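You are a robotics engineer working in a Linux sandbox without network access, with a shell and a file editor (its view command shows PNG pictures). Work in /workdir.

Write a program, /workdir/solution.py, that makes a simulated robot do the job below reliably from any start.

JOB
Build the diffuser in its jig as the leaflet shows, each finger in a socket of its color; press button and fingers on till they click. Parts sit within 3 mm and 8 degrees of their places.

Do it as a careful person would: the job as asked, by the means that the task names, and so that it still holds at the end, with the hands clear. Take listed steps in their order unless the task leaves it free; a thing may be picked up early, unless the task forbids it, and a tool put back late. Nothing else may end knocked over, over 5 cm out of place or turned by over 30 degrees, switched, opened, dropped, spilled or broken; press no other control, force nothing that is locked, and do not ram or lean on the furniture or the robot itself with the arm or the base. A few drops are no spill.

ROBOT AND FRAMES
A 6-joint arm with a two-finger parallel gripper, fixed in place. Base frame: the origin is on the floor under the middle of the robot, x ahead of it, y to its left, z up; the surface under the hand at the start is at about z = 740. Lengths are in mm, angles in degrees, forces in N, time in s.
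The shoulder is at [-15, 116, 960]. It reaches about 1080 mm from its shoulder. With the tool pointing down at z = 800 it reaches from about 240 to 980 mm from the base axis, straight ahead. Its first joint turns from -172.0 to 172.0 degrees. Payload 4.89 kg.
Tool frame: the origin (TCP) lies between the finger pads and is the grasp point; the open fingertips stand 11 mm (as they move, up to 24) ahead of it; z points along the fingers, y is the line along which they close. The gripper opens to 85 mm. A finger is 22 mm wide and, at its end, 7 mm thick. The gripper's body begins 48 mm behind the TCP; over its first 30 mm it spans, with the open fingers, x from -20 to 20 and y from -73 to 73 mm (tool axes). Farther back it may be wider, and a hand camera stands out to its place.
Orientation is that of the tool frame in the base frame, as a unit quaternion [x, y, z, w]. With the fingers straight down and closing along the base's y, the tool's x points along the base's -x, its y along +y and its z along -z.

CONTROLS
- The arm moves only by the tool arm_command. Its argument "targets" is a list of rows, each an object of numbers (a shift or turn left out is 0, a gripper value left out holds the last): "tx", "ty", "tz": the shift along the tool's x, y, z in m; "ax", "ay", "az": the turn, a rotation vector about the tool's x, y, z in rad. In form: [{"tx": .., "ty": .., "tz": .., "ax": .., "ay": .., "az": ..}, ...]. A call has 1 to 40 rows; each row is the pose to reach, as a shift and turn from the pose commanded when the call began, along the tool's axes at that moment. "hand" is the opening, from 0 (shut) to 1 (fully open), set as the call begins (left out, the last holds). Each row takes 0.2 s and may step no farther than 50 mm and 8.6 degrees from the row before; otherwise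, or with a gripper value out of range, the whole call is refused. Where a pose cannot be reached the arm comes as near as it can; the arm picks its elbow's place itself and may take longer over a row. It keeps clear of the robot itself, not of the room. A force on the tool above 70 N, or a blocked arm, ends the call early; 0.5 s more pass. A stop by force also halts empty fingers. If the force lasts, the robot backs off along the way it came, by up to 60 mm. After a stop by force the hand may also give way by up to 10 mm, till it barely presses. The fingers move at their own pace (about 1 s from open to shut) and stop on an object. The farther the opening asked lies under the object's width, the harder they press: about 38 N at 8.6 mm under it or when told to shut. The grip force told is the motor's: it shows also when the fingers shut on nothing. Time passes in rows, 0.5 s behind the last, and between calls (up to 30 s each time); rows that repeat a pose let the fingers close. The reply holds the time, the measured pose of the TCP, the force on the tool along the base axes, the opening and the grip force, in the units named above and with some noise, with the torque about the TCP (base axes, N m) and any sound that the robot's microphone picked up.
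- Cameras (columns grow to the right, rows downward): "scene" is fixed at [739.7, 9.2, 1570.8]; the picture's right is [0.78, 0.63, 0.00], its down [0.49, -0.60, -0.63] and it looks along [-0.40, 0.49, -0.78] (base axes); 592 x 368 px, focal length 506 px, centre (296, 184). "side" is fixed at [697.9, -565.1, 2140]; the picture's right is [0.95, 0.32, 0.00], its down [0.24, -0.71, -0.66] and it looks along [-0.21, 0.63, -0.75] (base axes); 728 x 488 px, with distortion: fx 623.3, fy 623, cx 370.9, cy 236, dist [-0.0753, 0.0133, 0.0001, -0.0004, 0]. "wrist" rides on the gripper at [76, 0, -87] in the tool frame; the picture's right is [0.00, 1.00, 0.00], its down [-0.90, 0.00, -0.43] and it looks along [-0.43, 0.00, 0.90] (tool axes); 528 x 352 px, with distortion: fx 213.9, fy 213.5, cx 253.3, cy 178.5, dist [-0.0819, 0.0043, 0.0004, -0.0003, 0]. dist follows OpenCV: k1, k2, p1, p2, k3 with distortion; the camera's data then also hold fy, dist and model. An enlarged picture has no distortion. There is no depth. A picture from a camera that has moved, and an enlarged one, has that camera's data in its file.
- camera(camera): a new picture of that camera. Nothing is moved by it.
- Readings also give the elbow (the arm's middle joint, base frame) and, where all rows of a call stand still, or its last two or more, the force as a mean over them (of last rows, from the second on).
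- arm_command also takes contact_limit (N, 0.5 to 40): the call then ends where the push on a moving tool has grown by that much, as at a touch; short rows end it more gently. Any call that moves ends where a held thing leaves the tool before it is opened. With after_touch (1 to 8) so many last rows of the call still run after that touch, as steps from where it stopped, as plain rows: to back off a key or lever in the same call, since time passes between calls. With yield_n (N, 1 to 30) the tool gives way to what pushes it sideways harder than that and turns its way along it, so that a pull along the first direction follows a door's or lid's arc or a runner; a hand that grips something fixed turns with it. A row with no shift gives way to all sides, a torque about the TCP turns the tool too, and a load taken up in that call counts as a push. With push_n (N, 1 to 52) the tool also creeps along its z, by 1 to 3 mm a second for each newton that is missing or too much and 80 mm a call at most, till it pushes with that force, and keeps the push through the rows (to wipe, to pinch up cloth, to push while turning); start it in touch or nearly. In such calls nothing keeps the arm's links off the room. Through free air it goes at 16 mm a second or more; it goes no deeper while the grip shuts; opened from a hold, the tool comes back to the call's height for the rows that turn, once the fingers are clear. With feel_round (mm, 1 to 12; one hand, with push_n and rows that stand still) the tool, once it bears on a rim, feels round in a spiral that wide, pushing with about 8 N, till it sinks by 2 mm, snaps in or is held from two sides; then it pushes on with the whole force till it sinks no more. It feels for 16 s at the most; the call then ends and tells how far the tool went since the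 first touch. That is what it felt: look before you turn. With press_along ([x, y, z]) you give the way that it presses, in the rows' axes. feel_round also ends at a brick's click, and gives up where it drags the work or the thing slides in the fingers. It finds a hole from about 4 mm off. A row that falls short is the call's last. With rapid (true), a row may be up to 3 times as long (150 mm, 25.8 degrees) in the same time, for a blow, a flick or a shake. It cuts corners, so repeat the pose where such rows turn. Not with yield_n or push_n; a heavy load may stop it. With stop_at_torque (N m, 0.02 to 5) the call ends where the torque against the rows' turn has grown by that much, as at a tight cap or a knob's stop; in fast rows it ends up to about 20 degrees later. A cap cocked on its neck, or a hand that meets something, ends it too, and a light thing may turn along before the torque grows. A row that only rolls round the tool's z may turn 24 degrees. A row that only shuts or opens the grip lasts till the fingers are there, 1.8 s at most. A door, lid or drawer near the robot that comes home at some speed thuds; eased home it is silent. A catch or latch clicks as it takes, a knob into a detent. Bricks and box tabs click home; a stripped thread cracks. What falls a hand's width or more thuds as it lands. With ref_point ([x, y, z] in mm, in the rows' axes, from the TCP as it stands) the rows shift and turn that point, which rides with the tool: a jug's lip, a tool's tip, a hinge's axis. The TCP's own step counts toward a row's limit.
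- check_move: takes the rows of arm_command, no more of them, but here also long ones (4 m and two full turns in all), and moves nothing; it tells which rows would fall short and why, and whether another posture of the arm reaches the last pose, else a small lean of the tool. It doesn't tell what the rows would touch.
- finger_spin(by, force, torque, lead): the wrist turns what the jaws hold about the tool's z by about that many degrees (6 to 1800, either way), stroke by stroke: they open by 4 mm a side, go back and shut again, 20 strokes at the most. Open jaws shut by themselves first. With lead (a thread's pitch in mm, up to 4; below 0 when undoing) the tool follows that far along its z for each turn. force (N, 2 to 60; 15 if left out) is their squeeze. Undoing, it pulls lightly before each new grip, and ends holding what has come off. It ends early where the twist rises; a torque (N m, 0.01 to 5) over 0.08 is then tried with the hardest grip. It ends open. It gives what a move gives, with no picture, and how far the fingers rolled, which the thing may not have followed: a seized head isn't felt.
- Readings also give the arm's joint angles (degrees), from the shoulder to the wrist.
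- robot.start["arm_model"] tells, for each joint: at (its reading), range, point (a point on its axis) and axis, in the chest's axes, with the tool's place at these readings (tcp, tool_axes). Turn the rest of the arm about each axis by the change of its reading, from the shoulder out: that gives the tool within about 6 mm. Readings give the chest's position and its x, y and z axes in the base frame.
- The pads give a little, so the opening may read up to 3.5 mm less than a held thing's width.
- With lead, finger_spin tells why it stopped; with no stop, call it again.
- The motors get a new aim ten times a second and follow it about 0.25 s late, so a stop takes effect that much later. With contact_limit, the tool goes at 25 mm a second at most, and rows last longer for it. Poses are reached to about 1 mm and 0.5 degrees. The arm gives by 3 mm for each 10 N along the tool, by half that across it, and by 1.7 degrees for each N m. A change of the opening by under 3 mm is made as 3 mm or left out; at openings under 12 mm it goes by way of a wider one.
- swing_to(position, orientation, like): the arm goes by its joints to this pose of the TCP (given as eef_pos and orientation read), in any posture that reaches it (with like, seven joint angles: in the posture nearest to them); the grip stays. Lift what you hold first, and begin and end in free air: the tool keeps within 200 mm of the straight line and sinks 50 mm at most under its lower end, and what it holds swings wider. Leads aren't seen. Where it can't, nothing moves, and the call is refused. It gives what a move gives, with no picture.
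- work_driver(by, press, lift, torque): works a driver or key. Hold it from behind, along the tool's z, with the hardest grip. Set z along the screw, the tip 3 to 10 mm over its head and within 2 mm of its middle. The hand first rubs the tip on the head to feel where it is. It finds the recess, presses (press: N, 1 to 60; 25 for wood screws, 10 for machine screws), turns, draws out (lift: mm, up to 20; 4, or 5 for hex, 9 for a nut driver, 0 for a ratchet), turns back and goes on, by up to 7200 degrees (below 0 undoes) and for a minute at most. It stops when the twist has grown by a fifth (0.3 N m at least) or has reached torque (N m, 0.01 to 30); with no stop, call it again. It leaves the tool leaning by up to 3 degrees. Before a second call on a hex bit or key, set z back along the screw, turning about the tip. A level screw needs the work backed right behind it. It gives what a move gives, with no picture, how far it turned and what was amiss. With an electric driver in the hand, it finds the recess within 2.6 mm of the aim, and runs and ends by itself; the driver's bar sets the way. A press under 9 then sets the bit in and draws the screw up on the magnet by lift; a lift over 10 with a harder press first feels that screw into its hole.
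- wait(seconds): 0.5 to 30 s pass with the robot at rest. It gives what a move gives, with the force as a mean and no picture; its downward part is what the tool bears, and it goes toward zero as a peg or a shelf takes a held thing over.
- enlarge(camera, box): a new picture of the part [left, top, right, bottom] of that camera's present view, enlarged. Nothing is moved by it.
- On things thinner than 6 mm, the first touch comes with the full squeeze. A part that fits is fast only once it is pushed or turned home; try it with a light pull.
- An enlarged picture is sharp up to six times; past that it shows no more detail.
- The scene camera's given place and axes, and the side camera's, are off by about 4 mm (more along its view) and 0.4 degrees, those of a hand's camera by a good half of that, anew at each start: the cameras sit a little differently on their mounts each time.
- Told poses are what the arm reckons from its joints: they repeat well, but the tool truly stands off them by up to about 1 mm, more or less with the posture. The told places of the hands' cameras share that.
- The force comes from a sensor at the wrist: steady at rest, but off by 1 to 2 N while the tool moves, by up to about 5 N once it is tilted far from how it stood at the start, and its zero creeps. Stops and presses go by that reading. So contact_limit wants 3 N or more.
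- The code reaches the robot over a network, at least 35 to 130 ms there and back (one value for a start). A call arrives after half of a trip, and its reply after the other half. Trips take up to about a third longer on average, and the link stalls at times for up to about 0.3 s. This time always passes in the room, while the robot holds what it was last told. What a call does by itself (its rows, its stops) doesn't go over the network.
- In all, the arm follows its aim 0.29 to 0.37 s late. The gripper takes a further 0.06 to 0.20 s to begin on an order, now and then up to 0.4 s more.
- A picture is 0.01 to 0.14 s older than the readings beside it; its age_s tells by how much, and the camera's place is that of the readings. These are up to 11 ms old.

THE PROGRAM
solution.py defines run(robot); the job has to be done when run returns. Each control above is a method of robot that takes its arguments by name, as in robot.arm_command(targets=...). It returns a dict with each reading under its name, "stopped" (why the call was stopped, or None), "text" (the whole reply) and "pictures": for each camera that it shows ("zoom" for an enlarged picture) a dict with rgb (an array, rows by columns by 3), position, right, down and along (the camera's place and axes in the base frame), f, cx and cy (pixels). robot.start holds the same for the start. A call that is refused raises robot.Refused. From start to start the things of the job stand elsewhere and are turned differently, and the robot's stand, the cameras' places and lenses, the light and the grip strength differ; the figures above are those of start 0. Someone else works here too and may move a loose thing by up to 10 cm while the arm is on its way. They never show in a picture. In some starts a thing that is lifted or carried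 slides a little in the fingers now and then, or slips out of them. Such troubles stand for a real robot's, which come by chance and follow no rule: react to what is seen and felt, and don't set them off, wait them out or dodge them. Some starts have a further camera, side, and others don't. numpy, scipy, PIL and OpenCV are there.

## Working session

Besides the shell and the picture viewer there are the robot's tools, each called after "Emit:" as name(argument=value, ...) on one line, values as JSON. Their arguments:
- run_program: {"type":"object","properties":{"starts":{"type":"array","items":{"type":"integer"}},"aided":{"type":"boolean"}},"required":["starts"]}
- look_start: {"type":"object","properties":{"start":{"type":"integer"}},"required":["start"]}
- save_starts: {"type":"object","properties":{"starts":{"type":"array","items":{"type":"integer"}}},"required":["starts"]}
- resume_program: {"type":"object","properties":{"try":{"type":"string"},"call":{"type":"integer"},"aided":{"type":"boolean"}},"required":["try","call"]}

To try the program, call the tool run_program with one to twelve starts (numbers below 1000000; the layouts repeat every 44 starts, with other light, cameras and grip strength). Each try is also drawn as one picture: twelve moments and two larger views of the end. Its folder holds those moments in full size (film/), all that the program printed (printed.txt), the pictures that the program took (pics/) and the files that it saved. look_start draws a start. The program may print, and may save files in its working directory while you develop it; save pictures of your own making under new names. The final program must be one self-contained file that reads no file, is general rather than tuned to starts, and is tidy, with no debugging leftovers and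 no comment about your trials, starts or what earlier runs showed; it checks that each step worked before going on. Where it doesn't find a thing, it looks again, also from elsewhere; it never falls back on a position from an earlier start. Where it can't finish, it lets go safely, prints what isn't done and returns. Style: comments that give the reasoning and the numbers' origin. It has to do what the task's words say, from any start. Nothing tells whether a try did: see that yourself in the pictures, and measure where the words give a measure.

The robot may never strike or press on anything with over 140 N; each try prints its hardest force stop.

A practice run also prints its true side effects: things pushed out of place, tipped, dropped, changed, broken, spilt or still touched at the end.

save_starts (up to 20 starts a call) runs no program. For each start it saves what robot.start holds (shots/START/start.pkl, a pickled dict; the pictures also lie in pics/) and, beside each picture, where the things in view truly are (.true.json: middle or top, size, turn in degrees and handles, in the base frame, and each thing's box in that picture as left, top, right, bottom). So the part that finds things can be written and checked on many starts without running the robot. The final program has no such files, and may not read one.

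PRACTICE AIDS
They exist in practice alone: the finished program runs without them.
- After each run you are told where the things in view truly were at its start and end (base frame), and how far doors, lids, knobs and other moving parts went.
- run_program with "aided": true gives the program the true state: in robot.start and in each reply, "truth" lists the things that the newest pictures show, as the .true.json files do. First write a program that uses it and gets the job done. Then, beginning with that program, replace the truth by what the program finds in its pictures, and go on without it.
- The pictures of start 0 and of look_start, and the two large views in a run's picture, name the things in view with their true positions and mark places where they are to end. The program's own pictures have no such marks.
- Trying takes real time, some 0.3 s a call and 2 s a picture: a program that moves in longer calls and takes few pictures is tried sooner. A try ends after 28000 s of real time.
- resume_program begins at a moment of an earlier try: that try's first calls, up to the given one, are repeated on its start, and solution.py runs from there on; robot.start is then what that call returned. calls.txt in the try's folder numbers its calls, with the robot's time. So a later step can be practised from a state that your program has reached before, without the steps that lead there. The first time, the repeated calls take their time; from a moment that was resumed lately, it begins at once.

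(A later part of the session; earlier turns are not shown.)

```bash
cd /workdir/dev; ./lg 016_start46 138 372 190 | grep -v " \. \|track <bowl\|track <plate\|survey" | sed "s/('teal', [-0-9]*, [-0-9]*),\? \?//g" | uniq -f2 | head -120
```

```text
[138 215.7] DROP pink [ 1. -42. 153.]
[142 220.6] PRINT trying again: the long finger slipped out of the hand
[142 220.6] fit_finger pink
[142 220.6] search pink
[144 222.3] mouth/ring 1.24 True true-own [-1.6 2.3 -7. ] tilt 93 yaw 46.0
[144 222.3] loose [('pink', 130, 117), ('pink', 1, -213), ('pink', 15, -43), ('pink', -17, -37)]
[146 223.5] mouth/ring 1.23 True true-own [-1.6 2.3 -7. ] tilt 93 yaw 46.0
[146 223.5] loose [('pink', 130, 117), ('pink', 1, -213), ('pink', 15, -43), ('pink', -17, -37)]
[147 223.5] track <pink [435.08 654.25 835.14] ax[-0. 0. 1.] x0 m0.17> d [-2. -0.7 -0. ] dax [-0. 0.] true-own [ -8.1 15.8 -14.9] tilt 93 yaw 46.0
[147 223.5] study <pink [437.12 654.98 835.14] ax[0. 0. 1.] x0 m0.00> <pink [435.08 654.25 835.14] ax[-0. 0. 1.] x0 m0.17>
[149 225.7] track <pink [435.15 656.81 835.13] ax[-0. 0. 1.] x0 m0.21> d [ 0.1 2.6 -0. ] dax [-0. 0.] true-own [ -8.2 13.2 -14.9] tilt 93 yaw 46.0
[149 225.7] track <pink [436.1 657.24 833.58] ax[-0.02 0.09 1. ] x-0 m0.35> d [ 0.9 0.4 -1.6] dax [-0.02 0.09] true-own [ -8.8 11.5 -13.3] tilt 93 yaw 46.0
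[149 225.7] track <pink [435.64 656.81 837.92] ax[-0.03 0.1 -0.99] x-136 m0.41> d [ 1.3 0.1 14.6] dax [0.07 0.09] true-own [-8.2 11.8 9.8] tilt 93 yaw 46.0
[149 225.7] track <pink [437.76 658.99 824.6 ] ax[-0.17 -0.15 0.97] x-136 m0.26> d [-0.2 -0.3 -0.6] dax [ 0.11 -0.01] true-own [-8.4 13.1 -4. ] tilt 93 yaw 46.0
[149 225.7] track <pink [435.5 656.63 837.69] ax[ 0.1 0.19 -0.98] x-127 m0.40> d [0.5 1.2 6.6] dax [0.02 0.03] true-own [-9.9 10.7 9.8] tilt 93 yaw 46.0
[149 225.7] track <pink [438.79 660.87 819.94] ax[-0.12 -0.14 0.98] x-127 m0.27> d [-0.5 -1.1 2.5] dax [-0.06 -0.01] true-own [-10.2 11. 0.5] tilt 93 yaw 46.0
[149 225.7] track <pink [435.63 656.78 837.85] ax[-0.03 0.1 -0.99] x-118 m0.39> d [ 0.4 0.1 14.8] dax [0.04 0.08] true-own [-8.2 11.9 9.9] tilt 93 yaw 46.0
[149 225.7] track <pink [436.35 657.86 830.47] ax[-0.17 -0.16 0.97] x-117 m0.26> d [-0.1 0. 5.3] dax [ 0.12 -0.08] true-own [-7. 14.3 -9.9] tilt 93 yaw 46.0
[151 228.4] mouth/ring 1.28 True true-own [-1.6 2.4 -6.8] tilt 93 yaw 46.0
[151 228.4] loose [('pink', 130, 117), ('pink', 1, -213), ('pink', -16, -37)]
[152 228.4] track <pink [419.34 681.12 834.99] ax[0. 0. 1.] x-0 m0.28> d [-0.4 -1.2 -0. ] dax [0. 0.] true-own [ 7.7 -11.1 -14.8] tilt 93 yaw 46.0
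[152 228.4] study <pink [419.74 682.33 834.99] ax[0. 0. 1.] x0 m0.00> <pink [419.34 681.12 834.99] ax[0. 0. 1.] x-0 m0.28>
[154 231.2] track <pink [419.3 681.39 834.99] ax[ 0. -0. 1.] x0 m0.15> d [-0. 0.3 -0. ] dax [ 0. -0.] true-own [ 7.7 -11.4 -14.8] tilt 93 yaw 46.0
[154 231.2] track <pink [418.55 682.29 832.91] ax[ 0.11 -0.18 0.98] x0 m0.27> d [-0.7 0.9 -2.1] dax [ 0.11 -0.18] true-own [ 6.9 -9.8 -12.4] tilt 93 yaw 46.0
[154 231.2] track <pink [419. 684.33 824.08] ax[ 0.39 -0.55 0.74] x-57 m0.27> d [0.1 0.8 1.6] dax [0.45 0.02] true-own [ 2.6 -6.7 -0.2] tilt 93 yaw 46.0
[154 231.2] track <pink [426.61 677.02 848.58] ax[-0.33 0.26 -0.91] x-57 m0.26> d [ 3.2 -3.1 -0.4] dax [-0.13 0.13] true-own [ 4.9 -10.6 -2.1] tilt 93 yaw 46.0
[154 231.2] track <pink [420.29 683.49 832.16] ax[ 0.23 -0.27 0.93] x-72 m0.28> d [-1. 0.1 10.9] dax [0.12 0.12] true-own [ 3.5 -9.7 -11.1] tilt 93 yaw 46.0
[154 231.2] track <pink [419.37 682.35 834.88] ax[ 0.24 0.12 -0.96] x-71 m0.31> d [-0.8 1.2 13.9] dax [ 0.18 -0.27] true-own [ 4.3 -14. 12.4] tilt 93 yaw 46.0
[154 231.2] track <pink [418.68 682.24 834.12] ax[-0.21 -0.19 0.96] x-119 m0.31> d [-0.1 -1.1 12.8] dax [ 0.12 -0.1 ] true-own [ 11.2 -9.6 -13.4] tilt 93 yaw 46.0
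[154 231.2] track <pink [418.69 680.01 846.82] ax[ 0.12 0.2 -0.97] x-118 m0.36> d [-0. 0. 1.9] dax [-0.08 -0.01] true-own [ 6.7 -12.7 0.6] tilt 93 yaw 46.0
[156 234.4] loose [('pink', 130, 117), ('pink', 2, -214), ]
[157 234.4] track <pink [304.41 558.63 747.57] ax[ 0.14 -0.99 -0.09] x100 m0.97> d [ 0. 0.1 -0.8] dax [ 0. -0.04] true-own [-0.3 -0. 0.6] tilt 95 yaw -82.0
[157 234.4] track <pink [307.89 531.35 747.43] ax[-0.12 0.99 -0.09] x-80 m0.45> d [0. 1.2 0.8] dax [ 0. -0.06] true-own [-0.3 -0. 0.8] tilt 95 yaw -82.0
[157 234.4] grip G(P([307.37 537.32 765.81] 278 -42.0) open 25 way [ 0. 0. 28.])
[157 234.4] pick <pink [304.41 558.63 747.57] ax[ 0.14 -0.99 -0.09] x100 m0.97>
[160 240.4] track <pink [304.4 558.73 747.56] ax[ 0.14 -0.99 -0.09] x100 m0.97> d [ 0. -0. -0.1] dax [-0. -0.] true-own [-0.3 -0.1 0.6] tilt 95 yaw -82.0
[165 247.5] stand_in_rack
[167 252.1] track <pink [508.75 501.32 789.42] ax[0. 0.01 1. ] x68 m1.00> d [0.8 0. 0.4] dax [0.01 0. ] true-own [ 0.2 -0.5 -0.2] tilt 1 yaw 74.0
[167 252.1] track <pink [508.75 501.32 789.43] ax[0. 0.01 1. ] x68 m1.00> d [0.8 0. 0.4] dax [0.01 0. ] true-own [ 0.2 -0.5 -0.2] tilt 1 yaw 74.0
[167 252.1] touch_down P([516.98 520.45 770.97] 248 53.0) 786.9741751717471
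[170 257.3] let_go 45
[174 263.5] loose [('pink', 130, 117), ('pink', 175, -100), ]
[175 263.5] track <pink [509.83 502.42 751.49] ax[ 0. -0. 1.] x0 m1.00> d [ 0.5 0.8 -0. ] dax [ 0. -0.] true-own [-0.8 0.6 0.7] tilt 0 yaw 78.0
[175 263.5] grip G(P([509.83 502.42 778.58] 220 0.0) open 25 way [ 0. 0. 47.])
[175 263.5] pick <pink [509.83 502.42 751.49] ax[ 0. -0. 1.] x0 m1.00>
[178 267.7] track <pink [509.59 502.21 751.49] ax[-0. -0. 1.] x0 m1.00> d [-0.2 -0.2 -0. ] dax [-0. -0.] true-own [-0.6 0.8 0.7] tilt 0 yaw 78.0
[182 274.9] plug_in
[184 277.9] mouth/ring 1.23 True true-own [-1.5 2.2 -6.9] tilt 93 yaw 46.0
[184 277.9] loose [('pink', 130, 117), ('pink', 0, -41)]
[186 280.9] track <pink [494.9 684.63 864.77] ax[-0. 0. 1.] x-15 m0.94> d [ 0. 0. -0.] dax [-0. -0.] true-own [-0.9 0.3 0.4] tilt 0 yaw 23.0
[186 280.9] touch_down P([496. 685.28 853.81] 165 0.1) 869.8052638079506
[193 291.8] true_up
[193 291.8] let_go 45
[197 296.3] mouth/ring 1.34 True true-own [ 0. 2.2 -6.9] tilt 93 yaw 47.0
[197 296.3] loose [('pink', 130, 117), ('pink', 0, -41)]
[197 296.3] mouth/ring 0.96 True true-own [-0.2 0.3 1.1] tilt 0 yaw 21.0
[197 296.3] PRINT long finger fitted
[197 296.3] fit_finger pink
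[199 298.7] mouth/ring 1.3 True true-own [ 0.2 2.1 -6.9] tilt 93 yaw 47.0
[199 298.7] loose [('pink', 130, 117), ('pink', 0, -41)]
[200 298.7] track <pink [428.91 670.35 827.11] ax[0. 0. 1.] x-136 m0.29> d [-2.5 -1. 0. ] dax [0. 0.] true-own [-0.9 -0.4 -6.9] tilt 93 yaw 47.0
[200 298.7] study <pink [427.83 667.87 827.11] ax[0. 0. 1.] x-136 m0.00> <pink [428.91 670.35 827.11] ax[0. 0. 1.] x-136 m0.29>
[202 301.6] track <pink [429.6 669.79 827.11] ax[0. 0. 1.] x-136 m0.14> d [-0.1 0.9 0. ] dax [0. 0.] true-own [-1.6 0.2 -6.9] tilt 93 yaw 47.0
[202 301.6] track <pink [427.27 668.07 831.18] ax[0.2 0.02 0.98] x-135 m0.22> d [ 2.9 -0.4 4.1] dax [-0.16 0.12] true-own [ -2. 1.6 -10.7] tilt 93 yaw 47.0
[202 301.6] track <pink [435.41 657.83 834.01] ax[-0.53 0.85 -0.05] x-45 m0.96> d [7.2 1.3 0.4] dax [-0.13 -0.09] true-own [-0.1 0.5 0.7] tilt 93 yaw 47.0
[202 301.6] track <pink [420.89 681.21 832.52] ax[ 0.53 -0.85 0.04] x0 m0.45> d [3.6 1.3 0. ] dax [ 0.15 -0.09] true-own [-0.2 0.5 1. ] tilt 93 yaw 47.0
[202 301.6] track <pink [435.41 657.83 834.01] ax[-0.53 0.85 -0.05] x-47 m0.95> d [ 7.9 0.4 -0.9] dax [-0.05 -0.11] true-own [-0.1 0.5 0.7] tilt 93 yaw 47.0
[202 301.6] track <pink [420.73 681.07 832.75] ax[ 0.53 -0.85 0.02] x13 m0.46> d [6.2 2.6 1.2] dax [ 0.09 -0.11] true-own [-0.1 0.6 1. ] tilt 93 yaw 47.0
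[202 301.6] track <pink [435.41 657.81 833.97] ax[-0.53 0.85 -0.05] x-53 m0.95> d [4.3 1.4 1.4] dax [ 0.04 -0.08] true-own [-0.1 0.5 0.8] tilt 93 yaw 47.0
[202 301.6] track <pink [420.72 681.05 832.72] ax[ 0.53 -0.85 0.02] x-128 m0.46> d [ 5.2 0.6 -1.3] dax [-0. -0.07] true-own [-0.1 0.6 1. ] tilt 93 yaw 47.0
[202 301.6] grip G(P([437.15 675.16 853.43] 392 -13.0) open 51 shift way [ 0. 0. 28.])
[202 301.6] pick <pink [435.41 657.83 834.01] ax[-0.53 0.85 -0.05] x-45 m0.96>
[205 310.7] track <pink [435.1 657.31 834.04] ax[-0.53 0.85 -0.05] x-45 m0.92> d [-0. 0.5 -0.3] dax [-0. -0.] true-own [0.2 1. 0.7] tilt 93 yaw 47.0
[211 320.4] PRINT trying again: the fingers did not close on the long finger
[211 320.4] fit_finger pink
[213 322.6] mouth/ring 1.17 True true-own [-2. 4.9 -7. ] tilt 91 yaw 42.0
[213 322.6] loose [('pink', 130, 117), ('pink', -6, -39)]
[214 322.6] track <pink [428.11 672.29 827.18] ax[0. 0. 1.] x-145 m0.32> d [-2.1 2.5 0. ] dax [0. 0.] true-own [-5.1 5.7 -7. ] tilt 91 yaw 42.0
[214 322.6] study <pink [424.97 673.09 827.18] ax[0. 0. 1.] x-145 m0.00> <pink [428.11 672.29 827.18] ax[0. 0. 1.] x-145 m0.32>
[216 324.9] track <pink [430.31 673.81 827.18] ax[0. 0. 1.] x-145 m0.12> d [-2.7 0. 0. ] dax [ 0. -0.] true-own [-7.3 4.2 -7. ] tilt 91 yaw 42.0
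[216 324.9] track <pink [430.7 673.75 828.31] ax[-0.13 -0.07 0.99] x-145 m0.14> d [-0.3 0.3 1.1] dax [ 0.14 -0.02] true-own [-5.9 5.2 -8. ] tilt 91 yaw 42.0
[216 324.9] track <pink [407.3 701.65 818.45] ax[ 0.45 -0.64 0.63] x-49 m0.38> d [-9.2 1. -7. ] dax [ 0.47 -0.06] true-own [ 9.5 -14.9 6.9] tilt 91 yaw 42.0
[216 324.9] track <pink [427.6 668.42 847.55] ax[-0.42 0.76 -0.49] x-44 m0.40> d [15.1 4.2 -7.2] dax [-0.6 -0.15] true-own [ 1.3 -0.9 -6.8] tilt 91 yaw 42.0
[216 324.9] track <pink [407.79 701.23 818.53] ax[ 0.44 -0.64 0.63] x-53 m0.36> d [-9.2 1.5 -5.6] dax [ 0.47 -0.03] true-own [ 9.2 -14.4 6.7] tilt 91 yaw 42.0
[216 324.9] track <pink [423.64 683.98 848.81] ax[-0.43 0.24 -0.87] x-54 m0.30> d [ 0.6 -3.9 -3.7] dax [-0.08 0.2 ] true-own [ 5.3 -9.3 -2.8] tilt 91 yaw 42.0
[216 324.9] track <pink [416.22 690.23 835.29] ax[ 0.53 -0.53 0.66] x-47 m0.35> d [-4. -0.1 14.7] dax [0.3 0.04] true-own [ -0.6 -4.9 -10.4] tilt 91 yaw 42.0
[216 324.9] track <pink [430.99 674.36 851.46] ax[-0.54 0.57 -0.62] x-48 m0.41> d [ 6. -0.2 -12.2] dax [-0.34 0.02] true-own [-0.5 -4.2 -8.9] tilt 91 yaw 42.0
[218 328.4] loose [('pink', 130, 117), ]
[219 328.4] track <pink [640.83 675.65 747.49] ax[-0.65 0.75 -0.09] x-50 m0.99> d [-0. -0.4 0.2] dax [0. 0.01] true-own [-0.9 0.9 0.7] tilt 95 yaw 65.0
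[219 328.4] track <pink [622.73 696.34 747.52] ax[ 0.64 -0.76 -0.09] x130 m0.51> d [ 0. -0.1 -0.2] dax [ 0. -0.] true-own [-0.5 1.2 0.7] tilt 95 yaw 65.0
[219 328.4] grip G(P([631.85 686.06 764.58] 131 0.0) open 24 shift way [ 0. 0. 28.])
[219 328.4] pick <pink [640.83 675.65 747.49] ax[-0.65 0.75 -0.09] x-50 m0.99>
[222 338.5] track <pink [641.1 675.92 747.5 ] ax[-0.65 0.75 -0.09] x-50 m1.00> d [-0. -0.4 0. ] dax [-0. 0.] true-own [-1.1 0.7 0.7] tilt 95 yaw 65.0
[225 343.4] set_aside
[227 356.4] let_go 45
[231 361.7] loose [('pink', 0, -210), ]
[232 361.7] track <pink [321.3 551.17 747.48] ax[-0.98 -0.19 -0.09] x10 m0.95> d [ 0. -0.7 0.2] dax [0. 0.01] true-own [-0.8 0.4 0.7] tilt 95 yaw 125.0
[232 361.7] track <pink [294.59 546.06 747.5 ] ax[ 0.98 0.19 -0.09] x-170 m0.36> d [-0. 0.3 0.1] dax [-0. 0.02] true-own [-1.1 0.2 0.7] tilt 95 yaw 125.0
[232 361.7] grip G(P([300.18 547.13 765.72] 191 -42.0) open 25 way [ 0. 0. 28.])
[232 361.7] pick <pink [321.3 551.17 747.48] ax[-0.98 -0.19 -0.09] x10 m0.95>
[235 366.8] track <pink [321.17 551.27 747.45] ax[-0.98 -0.19 -0.09] x10 m1.00> d [ 0. -0.1 0.1] dax [-0. 0.] true-own [-0.7 0.3 0.7] tilt 95 yaw 125.0
[238 371.7] stand_in_rack
[240 376.1] track <pink [509.95 501.58 790.49] ax[0.03 0.01 1. ] x11 m1.00> d [0. 0.1 0.4] dax [0.03 0. ] true-own [-0.3 0.3 -0.3] tilt 1 yaw 27.0
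[240 376.1] track <pink [509.94 501.58 790.48] ax[0.03 0.01 1. ] x11 m1.00> d [0. 0.1 0.4] dax [0.03 0. ] true-own [-0.3 0.3 -0.3] tilt 1 yaw 27.0
[240 376.1] touch_down P([529.19 505.44 771.13] 191 52.8) 787.1337861252431
[243 381.3] let_go 45
[247 387.3] loose [('pink', 175, -100)]
[248 387.3] track <pink [508.86 501.54 751.49] ax[0. 0. 1.] x0 m1.00> d [-0.5 -0.1 0. ] dax [0. 0.] true-own [0.1 0.5 0.7] tilt 0 yaw 24.0
[248 387.3] grip G(P([508.86 501.54 778.58] 220 0.0) open 25 way [ 0. 0. 47.])
[248 387.3] pick <pink [508.86 501.54 751.49] ax[0. 0. 1.] x0 m1.00>
[251 391.6] track <pink [508.91 501.51 751.49] ax[-0. 0. 1.] x0 m1.00> d [ 0.1 -0. -0. ] dax [-0. -0.] true-own [0.1 0.5 0.7] tilt 0 yaw 24.0
[254 397.7] plug_in
[255 399.7] DROP pink [127. -58. 114.]
[259 404.6] PRINT trying again: the long finger slipped out of the hand
[259 404.6] fit_finger pink
[259 404.6] search pink
[261 406.6] loose [('pink', 161, -69), ]
[263 408.8] loose [('pink', 165, -70), ]
[265 411.5] loose [('pink', 161, -73), ]
[267 415.9] loose [('pink', 162, -75), ]
```

```bash
cd /workdir/dev; ./lg 016_start47 25 70 200 | grep -v "survey\|loose"; ./lg 016_start52 455 580 200 | grep -v "track <bowl\|track <plate\|survey" | head -70
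```

```text
[ 30 46.5] track <bowl [455.81 554.99 739.5 ] ax[-0. -0. 1.] x-45 m1.00> d [-0.1 -0.6 0.1] dax [ 0. -0.] true-own [0.2 0. 0.5] tilt 0 yaw -45.0
[ 30 46.5] fit_on_post baffle
[ 33 49.5] track <baffle [215.75 449.03 739.4 ] ax[-0. -0. 1.] x-0 m1.00> d [ 0.2 -0.1 -0. ] dax [-0. -0.] true-own [ 0.3 -0. 0.1] tilt 0 yaw -164.0
[ 33 49.5] grip G(P([215.75 449.03 770.45] 243 0.0) open 27 way [ 0. 0. 32.])
[ 33 49.5] pick <baffle [215.75 449.03 739.4 ] ax[-0. -0. 1.] x-0 m1.00>
[ 34 49.5] . {'hand': 0.32} [237.8, 481.0, 899.6] F [0.1, -0.4, 0.5] w 26.4 0.0 []
[ 36 53.9] track <baffle [215.94 449.33 739.37] ax[-0. -0. 1.] x-0 m0.79> d [ 0.2 0.3 -0. ] dax [-0. -0.] true-own [ 0.1 -0.3 0.1] tilt 0 yaw -164.0
[ 37 53.9] . {'contact_limit': 5.0} [215.3, 449.4, 770.6] F [0.1, 0.0, 0.5] w 26.4 0.2 []
[ 39 57.1] . {'hand': 0.0} [215.3, 449.3, 770.6] F [-0.1, 0.3, 0.4] w 16.1 39.6 []
[ 42 64.1] track <baffle [455.65 555.62 881.52] ax[0. 0. 1.] x47 m0.91> d [0.2 0.2 0. ] dax [ 0.01 -0. ] true-own [ 0.3 -0.7 -0. ] tilt 0 yaw 179.0
[ 42 64.1] track <baffle [455.66 555.62 881.51] ax[0. 0. 1.] x47 m0.91> d [0.2 0.2 0. ] dax [ 0.01 -0. ] true-own [ 0.3 -0.7 -0. ] tilt 0 yaw 179.0
[ 42 64.1] touch_down P([455.84 555.02 827.21] 227 -0.1) 890.7058313949093
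[ 45 67.0] . {'contact_limit': 5.0} [456.1, 555.2, 826.1] F [0.0, 0.4, -0.1] w 16.1 39.4 ['stopped in row 36']
[ 45 74.8] let_go 75.5
[ 46 74.8] . {'hand': 0.27} [456.2, 555.2, 826.4] F [-0.2, 0.0, 0.6] w 22.8 0.1 []
[ 49 80.5] track <bowl [455.92 554.92 739.55] ax[-0. -0. 1.] x-45 m1.00> d [0.1 0. 0. ] dax [-0. -0.] true-own [0.1 0.1 0.5] tilt 0 yaw -45.0
[ 49 80.5] track <baffle [456.04 554.92 799.06] ax[0. 0. 1.] x-135 m0.86> d [-0.1 0.2 3.1] dax [-0. -0.] true-own [-0.1 0.1 -2.6] tilt 0 yaw 179.0
[ 49 80.5] PRINT trying again: the air baffle is not at its place
[ 49 80.5] fit_on_post baffle
[ 49 80.5] search baffle
[ 51 81.6] track <bowl [455.96 555.26 739.61] ax[-0. -0. 1.] x-45 m1.00> d [-0.2 0.3 0.1] dax [-0. -0.] true-own [ 0.1 -0.2 0.4] tilt 0 yaw -45.0
[ 51 81.6] track <baffle [456.07 555.24 799.19] ax[0. 0. 1.] x-135 m0.87> d [-0.1 0.1 3.1] dax [-0. 0.] true-own [-0.1 -0.3 -2.7] tilt 0 yaw 179.0
[ 53 82.7] track <bowl [455.99 555.27 739.66] ax[-0. -0. 1.] x-45 m1.00> d [0. 0. 0.1] dax [-0. -0.] true-own [ 0. -0.2 0.3] tilt 0 yaw -45.0
[ 53 82.7] track <baffle [456.11 555.26 799.16] ax[0. 0. 1.] x-135 m0.87> d [-0.1 0.1 3. ] dax [-0. -0.] true-own [-0.1 -0.3 -2.7] tilt 0 yaw 179.0
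[ 54 82.7] track <baffle [456.15 555.19 799.1 ] ax[0. 0. 1.] x-135 m0.90> d [ 0. 0.1 -0.1] dax [0. 0.] true-own [-0.2 -0.2 -2.6] tilt 0 yaw 179.0
[ 56 83.9] track <bowl [455.99 555.26 739.7 ] ax[-0. -0. 1.] x-45 m1.00> d [ 0. -0. 0.] dax [ 0. -0.] true-own [ 0. -0.2 0.3] tilt 0 yaw -45.0
[ 56 83.9] track <baffle [456.09 555.25 799.17] ax[0. 0. 1.] x-135 m0.87> d [-0. 0.1 3. ] dax [-0. -0.] true-own [-0.1 -0.3 -2.7] tilt 0 yaw 179.0
[ 56 83.9] PRINT trying again: the air baffle is not at its place
[ 56 83.9] fit_on_post baffle
[ 56 83.9] search baffle
[ 58 85.0] track <bowl [455.99 555.25 739.72] ax[-0. -0. 1.] x-45 m1.00> d [ 0. -0. 0.] dax [ 0. -0.] true-own [ 0. -0.2 0.3] tilt 0 yaw -45.0
[ 58 85.0] track <baffle [456.09 555.23 799.16] ax[0. 0. 1.] x-135 m0.87> d [-0.1 0.1 2.9] dax [-0. -0.] true-own [-0.1 -0.3 -2.7] tilt 0 yaw 179.0
[ 60 86.2] track <bowl [455.98 555.25 739.74] ax[-0. -0. 1.] x-45 m1.00> d [-0. -0. 0.] dax [ 0. -0.] true-own [ 0. -0.2 0.3] tilt 0 yaw -45.0
[ 60 86.2] track <baffle [456.09 555.23 799.18] ax[0. 0. 1.] x-135 m0.86> d [-0.1 0.1 2.9] dax [-0. -0.] true-own [-0.1 -0.3 -2.7] tilt 0 yaw 179.0
[ 61 86.2] track <baffle [456.14 555.15 799.12] ax[0. 0. 1.] x-135 m0.90> d [ 0. 0.1 -0.1] dax [0. 0.] true-own [-0.2 -0.2 -2.6] tilt 0 yaw 179.0
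[ 63 87.4] track <bowl [455.99 555.23 739.74] ax[-0. -0. 1.] x-45 m1.00> d [ 0. -0. 0.] dax [0. 0.] true-own [ 0. -0.2 0.3] tilt 0 yaw -45.0
[ 63 87.4] track <baffle [456.09 555.21 799.16] ax[0. 0. 1.] x-135 m0.87> d [-0. 0.1 2.9] dax [-0. -0.] true-own [-0.1 -0.2 -2.7] tilt 0 yaw 179.0
[ 63 87.4] PRINT air baffle fitted
[ 63 87.4] fit_on_post plate
[ 66 89.7] track <plate [358.06 696.84 739.52] ax[-0. -0. 1.] x-109 m1.00> d [-0.1 -0.2 0.1] dax [ 0. -0.] true-own [-0.1 0.2 0.5] tilt 0 yaw -139.0
[ 66 89.7] grip G(P([358.06 696.84 774.28] 239 0.0) open 35 way [ 0. 0. 25.])
[ 66 89.7] pick <plate [358.06 696.84 739.52] ax[-0. -0. 1.] x-109 m1.00>
[ 67 89.7] . {'hand': 0.41} [383.7, 725.3, 900.3] F [-0.1, -0.4, 0.2] w 34.8 0.0 []
[ 69 93.3] track <plate [358.1 697.04 739.66] ax[-0. -0. 1.] x-109 m1.00> d [-0.2 -0. 0.1] dax [ 0. -0.] true-own [-0.1 -0. 0.3] tilt 0 yaw -139.0
[ 70 93.3] . {'contact_limit': 5.0} [357.5, 697.1, 774.6] F [-0.3, 0.2, 1.4] w 34.8 0.0 []
[455 751.3] DROP teal [ -2. 43. 146.]
[456 751.3] . {'hand': 0.24} [556.1, 587.0, 912.0] F [-0.6, -0.6, -0.4] w 19.5 0.2 []
[457 752.9] . {'hand': 0.0} [556.1, 587.0, 912.0] F [-0.4, -0.5, -0.8] w 0.0 23.2 []
[458 754.2] . {'hand': 0.17} [556.1, 587.0, 912.0] F [-0.5, -0.5, -0.3] w 14.1 0.0 []
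[459 756.7] PRINT trying again: the short finger slipped out of the hand
[459 756.7] fit_finger teal
[459 756.7] search teal
[461 758.2] loose [('teal', 113, -329)]
[463 759.3] loose [('teal', 113, -329)]
[465 763.3] loose [('teal', 113, -329), ('teal', -92, 71)]
[467 767.2] loose [('teal', -92, 71), ('teal', 113, -330)]
[468 767.2] track <teal [381.86 241.45 746.51] ax[-1. 0.04 0. ] x-178 m1.00> d [-0. 0.1 -0.3] dax [-0. -0.04] true-own [0.5 0.2 0.5] tilt 90 yaw 178.0
[468 767.2] track <teal [365.02 241.64 746.51] ax[1. 0.02 0. ] x-2 m0.54> d [-0. 0.1 0.1] dax [-0. 0.02] true-own [0.6 0.2 0.5] tilt 90 yaw 178.0
[468 767.2] grip G(P([373.52 241.79 764.6 ] 178 0.0) open 24 shift way [ 0. 0. 27.])
[468 767.2] pick <teal [381.86 241.45 746.51] ax[-1. 0.04 0. ] x-178 m1.00>
[469 767.2] . {'hand': np.float64(0.28)} [401.0, 216.0, 899.1] F [0.3, -0.8, -0.7] w 24.0 0.2 []
[471 771.9] track <teal [382.14 241.68 746.53] ax[-1. 0.04 -0. ] x-4 m1.00> d [-0. -0.2 -0.3] dax [ 0. -0.] true-own [ 0.2 -0. 0.5] tilt 90 yaw 178.0
[472 771.9] . {'contact_limit': 5.0} [373.7, 241.8, 766.5] F [-0.8, -0.5, 1.6] w 24.0 0.0 ['stopped in row 6']
[473 775.5] PRINT trying again: the hand touched something on its way to the short finger
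[473 775.5] fit_finger teal
[475 780.9] loose [('teal', 113, -330), ('teal', -93, 71)]
[476 780.9] track <teal [515.31 663.93 746.52] ax[-0.59 0.81 0. ] x126 m1.00> d [-0. 0.5 0.1] dax [-0. -0.06] true-own [0.6 0.3 0.5] tilt 90 yaw -144.0
[476 780.9] track <teal [505.07 677.32 746.51] ax[ 0.63 -0.78 -0. ] x127 m0.48> d [-0. 0.2 -0.2] dax [ 0. -0.02] true-own [0.7 0.2 0.5] tilt 90 yaw -144.0
[476 780.9] grip G(P([506.82 675.49 764.6 ] 126 0.0) open 21 shift way [ 0. 0. 27.])
[476 780.9] pick <teal [515.31 663.93 746.52] ax[-0.59 0.81 0. ] x126 m1.00>
[477 780.9] . {'hand': np.float64(0.25)} [549.2, 668.8, 899.4] F [-0.5, -0.6, 0.2] w 20.8 0.0 []
[479 786.1] track <teal [515.71 664.11 746.53] ax[-0.59 0.81 0. ] x106 m1.00> d [-0. -0.4 -0.1] dax [ 0. -0.] true-own [0.2 0.2 0.5] tilt 90 yaw -144.0
[480 786.1] . {'contact_limit': 5.0} [506.5, 675.8, 764.0] F [-1.2, -0.4, -0.5] w 20.8 0.0 []
[481 788.0] . {'hand': 0.0} [506.5, 675.9, 764.0] F [-0.7, -0.3, -0.7] w 13.4 29.0 []
[482 790.9] set_aside
[483 799.5] DROP teal [-41. -49. 132.]
[484 799.5] . {'hand': 0.23} [449.1, 556.2, 889.2] F [-0.6, -0.3, 0.0] w 19.5 0.0 ['heard: thud']
[485 800.6] . {'hand': 0.0} [449.1, 556.2, 889.2] F [-0.6, -0.3, -0.1] w 0.0 23.6 []
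[486 801.8] . {'hand': 0.16} [449.1, 556.2, 889.2] F [-0.8, -0.3, -0.1] w 12.8 0.0 []
[487 804.1] PRINT trying again: the short finger slipped out of the hand
[487 804.1] fit_finger teal
[487 804.1] search teal
[489 807.5] loose [('teal', 113, -330), ('teal', -93, -151)]
[491 810.0] loose [('teal', 113, -330), ('teal', -93, -150)]
[492 810.0] track <teal [353.08 522.65 746.52] ax[ 0.17 -0.98 0. ] x-80 m1.00> d [-0. 0.2 0.6] dax [-0. -0.] true-own [ 0.5 -0.4 0.5] tilt 90 yaw -170.0
[492 810.0] track <teal [355.75 505.99 746.51] ax[-0.14 0.99 0. ] x98 m0.44> d [-0. 0. -0.7] dax [-0. -0.03] true-own [ 0.4 -0.3 0.5] tilt 90 yaw -170.0
[492 810.0] grip G(P([356.73 501.85 766.04] 280 -40.0) open 25 way [ 0. 0. 27.])
[492 810.0] pick <teal [353.08 522.65 746.52] ax[ 0.17 -0.98 0. ] x-80 m1.00>
[493 810.0] . {'hand': 0.29} [380.7, 541.8, 899.4] F [0.0, -1.5, 0.1] w 25.0 0.0 []
[495 815.1] track <teal [352.76 523.34 746.54] ax[ 0.17 -0.99 -0. ] x100 m1.00> d [-0. -0.2 -0.7] dax [ 0. -0.] true-own [ 0.8 -1.1 0.5] tilt 90 yaw -170.0
[496 815.1] . {'contact_limit': 5.0} [356.5, 502.1, 766.4] F [-0.7, 1.2, -0.9] w 25.0 0.0 []
[497 817.1] . {'hand': 0.0} [356.4, 502.0, 765.4] F [-0.6, 0.6, 0.0] w 13.4 28.8 []
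[498 820.0] stand_in_rack
[500 825.2] track <teal [579.53 361.33 789.27] ax[-0. -0.01 1. ] x70 m1.00> d [ 0.6 0.3 -0.1] dax [-0.01 0. ] true-own [ 0.5 -0.2 0.4] tilt 0 yaw 81.0
[500 825.2] track <teal [579.52 361.32 789.3 ] ax[-0. -0.01 1. ] x70 m1.00> d [ 0.6 0.3 -0.1] dax [-0.01 0. ] true-own [ 0.5 -0.2 0.4] tilt 0 yaw 81.0
[500 825.2] touch_down P([585.96 378.45 772.43] 250 49.8) 788.4258034006709
[502 827.0] . {'contact_limit': 5.0} [586.0, 378.5, 775.5] F [-1.6, -2.6, 0.8] w 13.4 29.1 ['stopped in row 9']
[502 829.4] let_go 45
[503 829.4] . {'hand': 0.24} [586.0, 378.5, 775.5] F [-1.5, -2.5, 0.0] w 20.8 0.0 []
[506 836.0] loose [('teal', 113, -330), ('teal', 175, -100)]
[507 836.0] track <teal [579.25 361.03 751.52] ax[0. 0. 1.] x0 m1.00> d [-0.2 0.3 0. ] dax [0. 0.] true-own [ 0.7 -0. 0.1] tilt 0 yaw 82.0
[507 836.0] grip G(P([579.25 361.03 778.6 ] 207 0.0) open 25 way [ 0. 0. 36.])
[507 836.0] pick <teal [579.25 361.03 751.52] ax[0. 0. 1.] x0 m1.00>
[508 836.0] . {'hand': 0.29} [592.6, 397.2, 900.0] F [-0.2, -0.4, -0.7] w 25.0 0.1 []
[510 840.6] track <teal [579.33 361.21 751.52] ax[0. 0. 1.] x0 m1.00> d [0.1 0.2 0. ] dax [0. 0.] true-own [ 0.7 -0.2 0.1] tilt 0 yaw 82.0
[511 840.6] . {'contact_limit': 5.0} [579.3, 361.5, 778.7] F [-1.1, -0.8, 0.4] w 25.0 0.0 []
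[512 843.0] . {'hand': 0.0} [579.3, 361.5, 778.6] F [-1.0, -0.7, 0.4] w 13.4 29.0 []
[513 846.1] plug_in
[515 849.7] loose [('teal', 113, -330)]
[517 851.5] track <teal [553.82 583.63 864.8 ] ax[-0. -0. 1.] x46 m1.00> d [0. 0.2 0.3] dax [-0. 0.] true-own [0.2 0.4 0.8] tilt 0 yaw 101.0
[517 851.5] track <teal [553.82 583.63 864.8 ] ax[-0. -0. 1.] x46 m1.00> d [0. 0.2 0.3] dax [-0. 0.] true-own [0.2 0.4 0.8] tilt 0 yaw 101.0
[517 851.5] touch_down P([554.03 583.33 853.92] 226 0.2) 869.9234939356885
[519 853.3] . {'contact_limit': 5.0} [554.6, 584.3, 855.2] F [-1.0, -0.7, 0.3] w 13.4 28.6 ['stopped in row 11']
[520 856.0] . {} [555.2, 583.9, 855.0] F [-0.2, 0.6, 5.1] w 13.4 29.2 []
[521 857.2] . {} [554.9, 583.9, 855.0] F [0.6, 0.6, 8.9] w 13.4 28.7 []
```

```bash
cd /workdir/dev; ./lg 016_start46 205 212 200;  ./lg 016_start46 315 345 200 | grep -v "track <bowl\|track <plate\|survey" | cut -c1-170 | grep -v "track.*m0.[0-5]"; ./lg 016_start52 528 585 200 | grep "grip\|contact\|hand'"; grep -h "track <baffle" ../runs/01[456]*/log.txt | awk '{ if ($0 ~ /x-135/) print }' | cut -c40-170 | sed 's/  */ /g' | awk 'NR%2==0' | head -20
```

```text
[205 310.7] track <pink [435.1 657.31 834.04] ax[-0.53 0.85 -0.05] x-45 m0.92> d [-0. 0.5 -0.3] dax [-0. -0.] true-own [0.2 1. 0.7] tilt 93 yaw 47.0
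[206 310.7] . {'contact_limit': 5.0} [436.7, 674.6, 853.1] F [-0.6, -1.3, 0.4] w 51.5 0.1 []
[209 314.8] . {'hand': 0.0} [439.6, 675.6, 861.7] F [-0.3, -1.4, 2.0] w 0.0 14.3 ['stopped in row 1: the held thing left the tool; the commanded pose is now the measured one']
[210 317.7] . {'hand': np.float64(0.6)} [439.5, 676.1, 860.6] F [-0.1, -1.1, -0.3] w 50.8 0.1 []
[211 320.4] PRINT trying again: the fingers did not close on the long finger
[211 320.4] fit_finger pink
[315 501.9] DROP pink [-21. 31. 135.]
[316 501.9] . {'hand': 0.23} [464.2, 732.8, 902.4] F [0.2, -1.3, 0.6] w 19.5 0.1 []
[317 503.0] . {'hand': 0.0} [464.2, 732.8, 902.4] F [-0.4, -1.0, 0.7] w 0.0 19.7 []
[318 504.6] . {'hand': 0.16} [464.2, 732.8, 902.4] F [0.0, -1.4, 0.8] w 13.9 0.1 []
[319 507.2] PRINT trying again: the long finger slipped out of the hand
[319 507.2] fit_finger pink
[319 507.2] search pink
[321 508.7] mouth/ring 1.24 True true-own [-1.5 4.8 -6.7] tilt 91 yaw 42.0
[321 508.7] mouth/ring 1.03 False true-own [ 21.9 105.1 -88.1] tilt 90 yaw 40.0
[321 508.7] loose [('teal', -51, 128), ('teal', 159, -245), ('teal', -18, -129), ('pink', 21, 45), ('pink', -10, 37)]
[323 511.0] mouth/ring 1.27 True true-own [-1.5 4.8 -6.7] tilt 91 yaw 42.0
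[323 511.0] mouth/ring 1.01 False true-own [ 21.8 105.1 -88.1] tilt 90 yaw 40.0
[323 511.0] loose [('teal', -51, 128), ('teal', 159, -245), ('teal', -18, -129), ('pink', 21, 45), ('pink', -10, 37)]
[324 511.0] study <pink [503.8 713.23 834.83] ax[0. 0. 1.] x0 m0.00> <pink [502.71 714.28 834.83] ax[-0. -0. 1.] x0 m0.29>
[326 514.7] track <pink [477.31 727.51 834.36] ax[ 0.88 -0.46 -0.11] x153 m0.98> d [ 3.7 1.1 -3.6] dax [-0.27 -0.07] true-own [-0.5 0.8 1.2] tilt 95 yaw 70.0
[326 514.7] track <pink [477.26 727.53 834.21] ax[ 0.88 -0.46 -0.11] x174 m0.98> d [ 3.1 1.2 -2.9] dax [-0.32 -0.1 ] true-own [-0.5 0.8 1.3] tilt 95 yaw 70.0
[326 514.7] track <pink [477.24 727.67 833.55] ax[ 0.88 -0.46 -0.07] x174 m0.97> d [-6.8 -0.9 -1.5] dax [0.25 0.04] true-own [-0.4 0.7 1.5] tilt 95 yaw 70.0
[326 514.7] grip G(P([491.68 725.46 853.43] 63 -13.0) open 55 shift way [ 0. 0. 28.])
[326 514.7] pick <pink [477.31 727.51 834.36] ax[ 0.88 -0.46 -0.11] x153 m0.98>
[327 514.7] . {'hand': np.float64(0.64)} [461.9, 733.6, 959.6] F [-0.1, -0.8, 0.1] w 54.1 0.0 []
[329 528.5] track <pink [476.58 727.26 834.45] ax[ 0.87 -0.49 -0.11] x153 m0.93> d [-0. -0.6 -0.5] dax [-0. -0.03] true-own [0.5 1.4 1.1] tilt 95 yaw 70.0
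[330 528.5] . {'contact_limit': 5.0} [491.4, 725.8, 852.9] F [0.2, -1.3, -0.3] w 54.1 0.0 []
[331 530.5] . {'hand': 0.0} [492.0, 726.1, 854.5] F [-0.1, -1.2, 3.7] w 42.9 23.8 []
[332 532.8] . {} [491.2, 725.4, 868.6] F [-0.5, -1.2, -0.1] w 13.5 0.8 ['stopped in row 3: the held thing left the tool; the commanded pose is now the measured one']
[333 533.8] . {'hand': 0.5} [491.3, 725.4, 868.6] F [-0.6, -1.0, 0.2] w 43.2 0.0 []
[334 536.5] PRINT trying again: the long finger slipped out of the hand
[334 536.5] fit_finger pink
[334 536.5] search pink
[336 539.1] mouth/ring 1.29 True true-own [-0.1 4.8 -6.6] tilt 92 yaw 40.0
[336 539.1] mouth/ring 1.12 False true-own [ 21.4 106.9 -88.1] tilt 90 yaw 40.0
[336 539.1] loose [('teal', -51, 128), ('teal', 159, -245), ('teal', -18, -129), ('pink', 7, -41), ('pink', -25, -32), ('pink', 25, 43), ('pink', -6, 36)]
[338 542.2] mouth/ring 1.27 True true-own [-0. 4.8 -6.7] tilt 92 yaw 40.0
[338 542.2] mouth/ring 1.14 False true-own [ 21.5 106.9 -88.1] tilt 90 yaw 40.0
[338 542.2] loose [('teal', -51, 128), ('teal', 159, -245), ('teal', -18, -129), ('pink', 6, -41), ('pink', -25, -33), ('pink', 25, 43), ('pink', -6, 36)]
[339 542.2] study <pink [432.37 662.56 834.82] ax[0. 0. 1.] x0 m0.00> <pink [430.78 665.26 834.82] ax[0. 0. 1.] x-0 m0.26>
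[343 548.5] mouth/ring 1.27 True true-own [-0. 4.6 -6.6] tilt 92 yaw 40.0
[343 548.5] mouth/ring 1.14 False true-own [ 21.5 106.7 -88.1] tilt 90 yaw 40.0
[343 548.5] loose [('teal', -51, 128), ('teal', 159, -245), ('teal', -18, -129), ('pink', -25, -32), ('pink', 25, 43), ('pink', -7, 36)]
[344 548.5] study <pink [416.4 691.48 834.74] ax[0. 0. 1.] x0 m0.00> <pink [414.88 692.4 834.74] ax[-0. -0. 1.] x0 m0.29>
[531 869.9] grip G(P([373.5 242.32 764.6 ] 178 0.0) open 24 shift way [ 0. 0. 27.])
[532 869.9] . {'hand': np.float64(0.28)} [400.6, 270.0, 899.6] F [-0.2, -0.8, 0.5] w 23.7 0.0 []
[535 875.0] . {'contact_limit': 5.0} [373.4, 242.6, 766.6] F [-0.1, -0.4, 1.7] w 23.7 0.0 ['stopped in row 6']
[539 881.3] grip G(P([367.53 242.33 764.6 ] 178 0.0) open 21 shift way [ 0. 0. 27.])
[540 881.3] . {'hand': np.float64(0.25)} [412.0, 240.7, 899.2] F [-1.1, -0.6, 0.3] w 20.8 0.0 []
[543 885.6] . {'contact_limit': 5.0} [367.6, 243.0, 766.7] F [-0.7, -0.8, 1.2] w 20.8 0.0 ['stopped in row 6']
[547 891.9] grip G(P([379.39 241.64 764.6 ] 178 0.0) open 21 shift way [ 0. 0. 27.])
[550 894.7] . {'contact_limit': 5.0} [379.2, 241.6, 766.7] F [0.1, -0.1, 0.7] w 20.8 0.2 ['stopped in row 6']
[554 901.0] grip G(P([373.35 242.2 764.6 ] 358 0.0) open 24 shift way [ 0. 0. 27.])
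[555 901.0] . {'hand': np.float64(0.28)} [411.8, 240.7, 899.4] F [-0.6, -0.5, -0.7] w 23.7 0.2 []
[558 909.4] . {'contact_limit': 5.0} [373.2, 242.2, 766.4] F [-0.4, -0.4, 0.8] w 23.7 0.5 ['stopped in row 6']
[562 915.7] grip G(P([379.34 241.83 764.6 ] 358 0.0) open 21 shift way [ 0. 0. 27.])
[563 915.7] . {'hand': np.float64(0.25)} [334.7, 244.1, 899.4] F [-0.3, -0.6, -0.8] w 20.8 0.0 []
[566 920.0] . {'contact_limit': 5.0} [379.2, 242.3, 766.6] F [-0.2, -0.9, 1.1] w 20.8 0.1 ['stopped in row 6']
[570 926.3] grip G(P([367.15 242.44 764.6 ] 358 0.0) open 21 shift way [ 0. 0. 27.])
[573 929.2] . {'contact_limit': 5.0} [367.2, 242.5, 766.6] F [-1.2, -0.3, 1.2] w 20.8 0.1 ['stopped in row 6']
[577 935.5] grip G(P([368.64 242.11 766.46] 178 -13.0) open 24 shift way [ 0. 0. 27.])
[578 935.5] . {'hand': np.float64(0.28)} [334.4, 243.7, 899.9] F [-0.2, -1.3, -0.6] w 23.7 0.1 []
[581 943.8] . {'contact_limit': 5.0} [368.7, 242.5, 766.8] F [0.0, 0.4, 0.6] w 23.7 0.1 []
[582 945.8] . {'hand': 0.0} [368.8, 242.7, 765.9] F [-0.4, 0.8, 0.9] w 14.1 28.7 []
[585 958.7] . {'contact_limit': 4.0} [377.7, 406.8, 765.7] F [-0.6, -0.3, 1.0] w 14.1 29.0 ['stopped in row 10']
5.28 797.56] ax[-0. -0. 1.] x-135 m0.87> d [ 0.9 -0.6 0.7] dax [0. 0.] true-own [ 0.4 -0.3 -1.1] tilt 0 yaw 173.0
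4.83 796.77] ax[-0. -0. 1.] x-135 m0.87> d [ 0.4 -0.2 0.6] dax [ 0. -0.] true-own [ 0. 0.2 -0.3] tilt 0 yaw 71.0
0.97 798.42] ax[-0. 0. 1.] x-135 m0.87> d [ 0.7 -0.2 1.7] dax [-0. -0.] true-own [-0.1 0. -1.9] tilt 0 yaw 171.0
0.86 796.79] ax[ 0. -0. 1.] x-135 m0.89> d [ 0.5 -0.1 0.6] dax [0. 0.] true-own [ 0.8 -0.9 -0.3] tilt 0 yaw -137.0
4.98 797.33] ax[-0. -0. 1.] x-135 m0.87> d [ 0.6 -0.3 1.1] dax [0. 0.] true-own [ 0.4 -1. -0.8] tilt 0 yaw 10.0
5.63 798.35] ax[0. 0. 1.] x-135 m0.87> d [0.4 0. 2.3] dax [-0. -0.] true-own [-0.8 0.3 -1.8] tilt 0 yaw 45.0
5.24 799.19] ax[0. 0. 1.] x-135 m0.87> d [-0.1 0.1 3.1] dax [-0. 0.] true-own [-0.1 -0.3 -2.7] tilt 0 yaw 179.0
5.19 799.1 ] ax[0. 0. 1.] x-135 m0.90> d [ 0. 0.1 -0.1] dax [0. 0.] true-own [-0.2 -0.2 -2.6] tilt 0 yaw 179.0
5.23 799.16] ax[0. 0. 1.] x-135 m0.87> d [-0.1 0.1 2.9] dax [-0. -0.] true-own [-0.1 -0.3 -2.7] tilt 0 yaw 179.0
5.15 799.12] ax[0. 0. 1.] x-135 m0.90> d [ 0. 0.1 -0.1] dax [0. 0.] true-own [-0.2 -0.2 -2.6] tilt 0 yaw 179.0
4.88 797.34] ax[0. 0. 1.] x-135 m0.87> d [ 0.6 -0.3 1.3] dax [-0. 0.] true-own [ 0.5 0.1 -0.8] tilt 0 yaw 43.0
```

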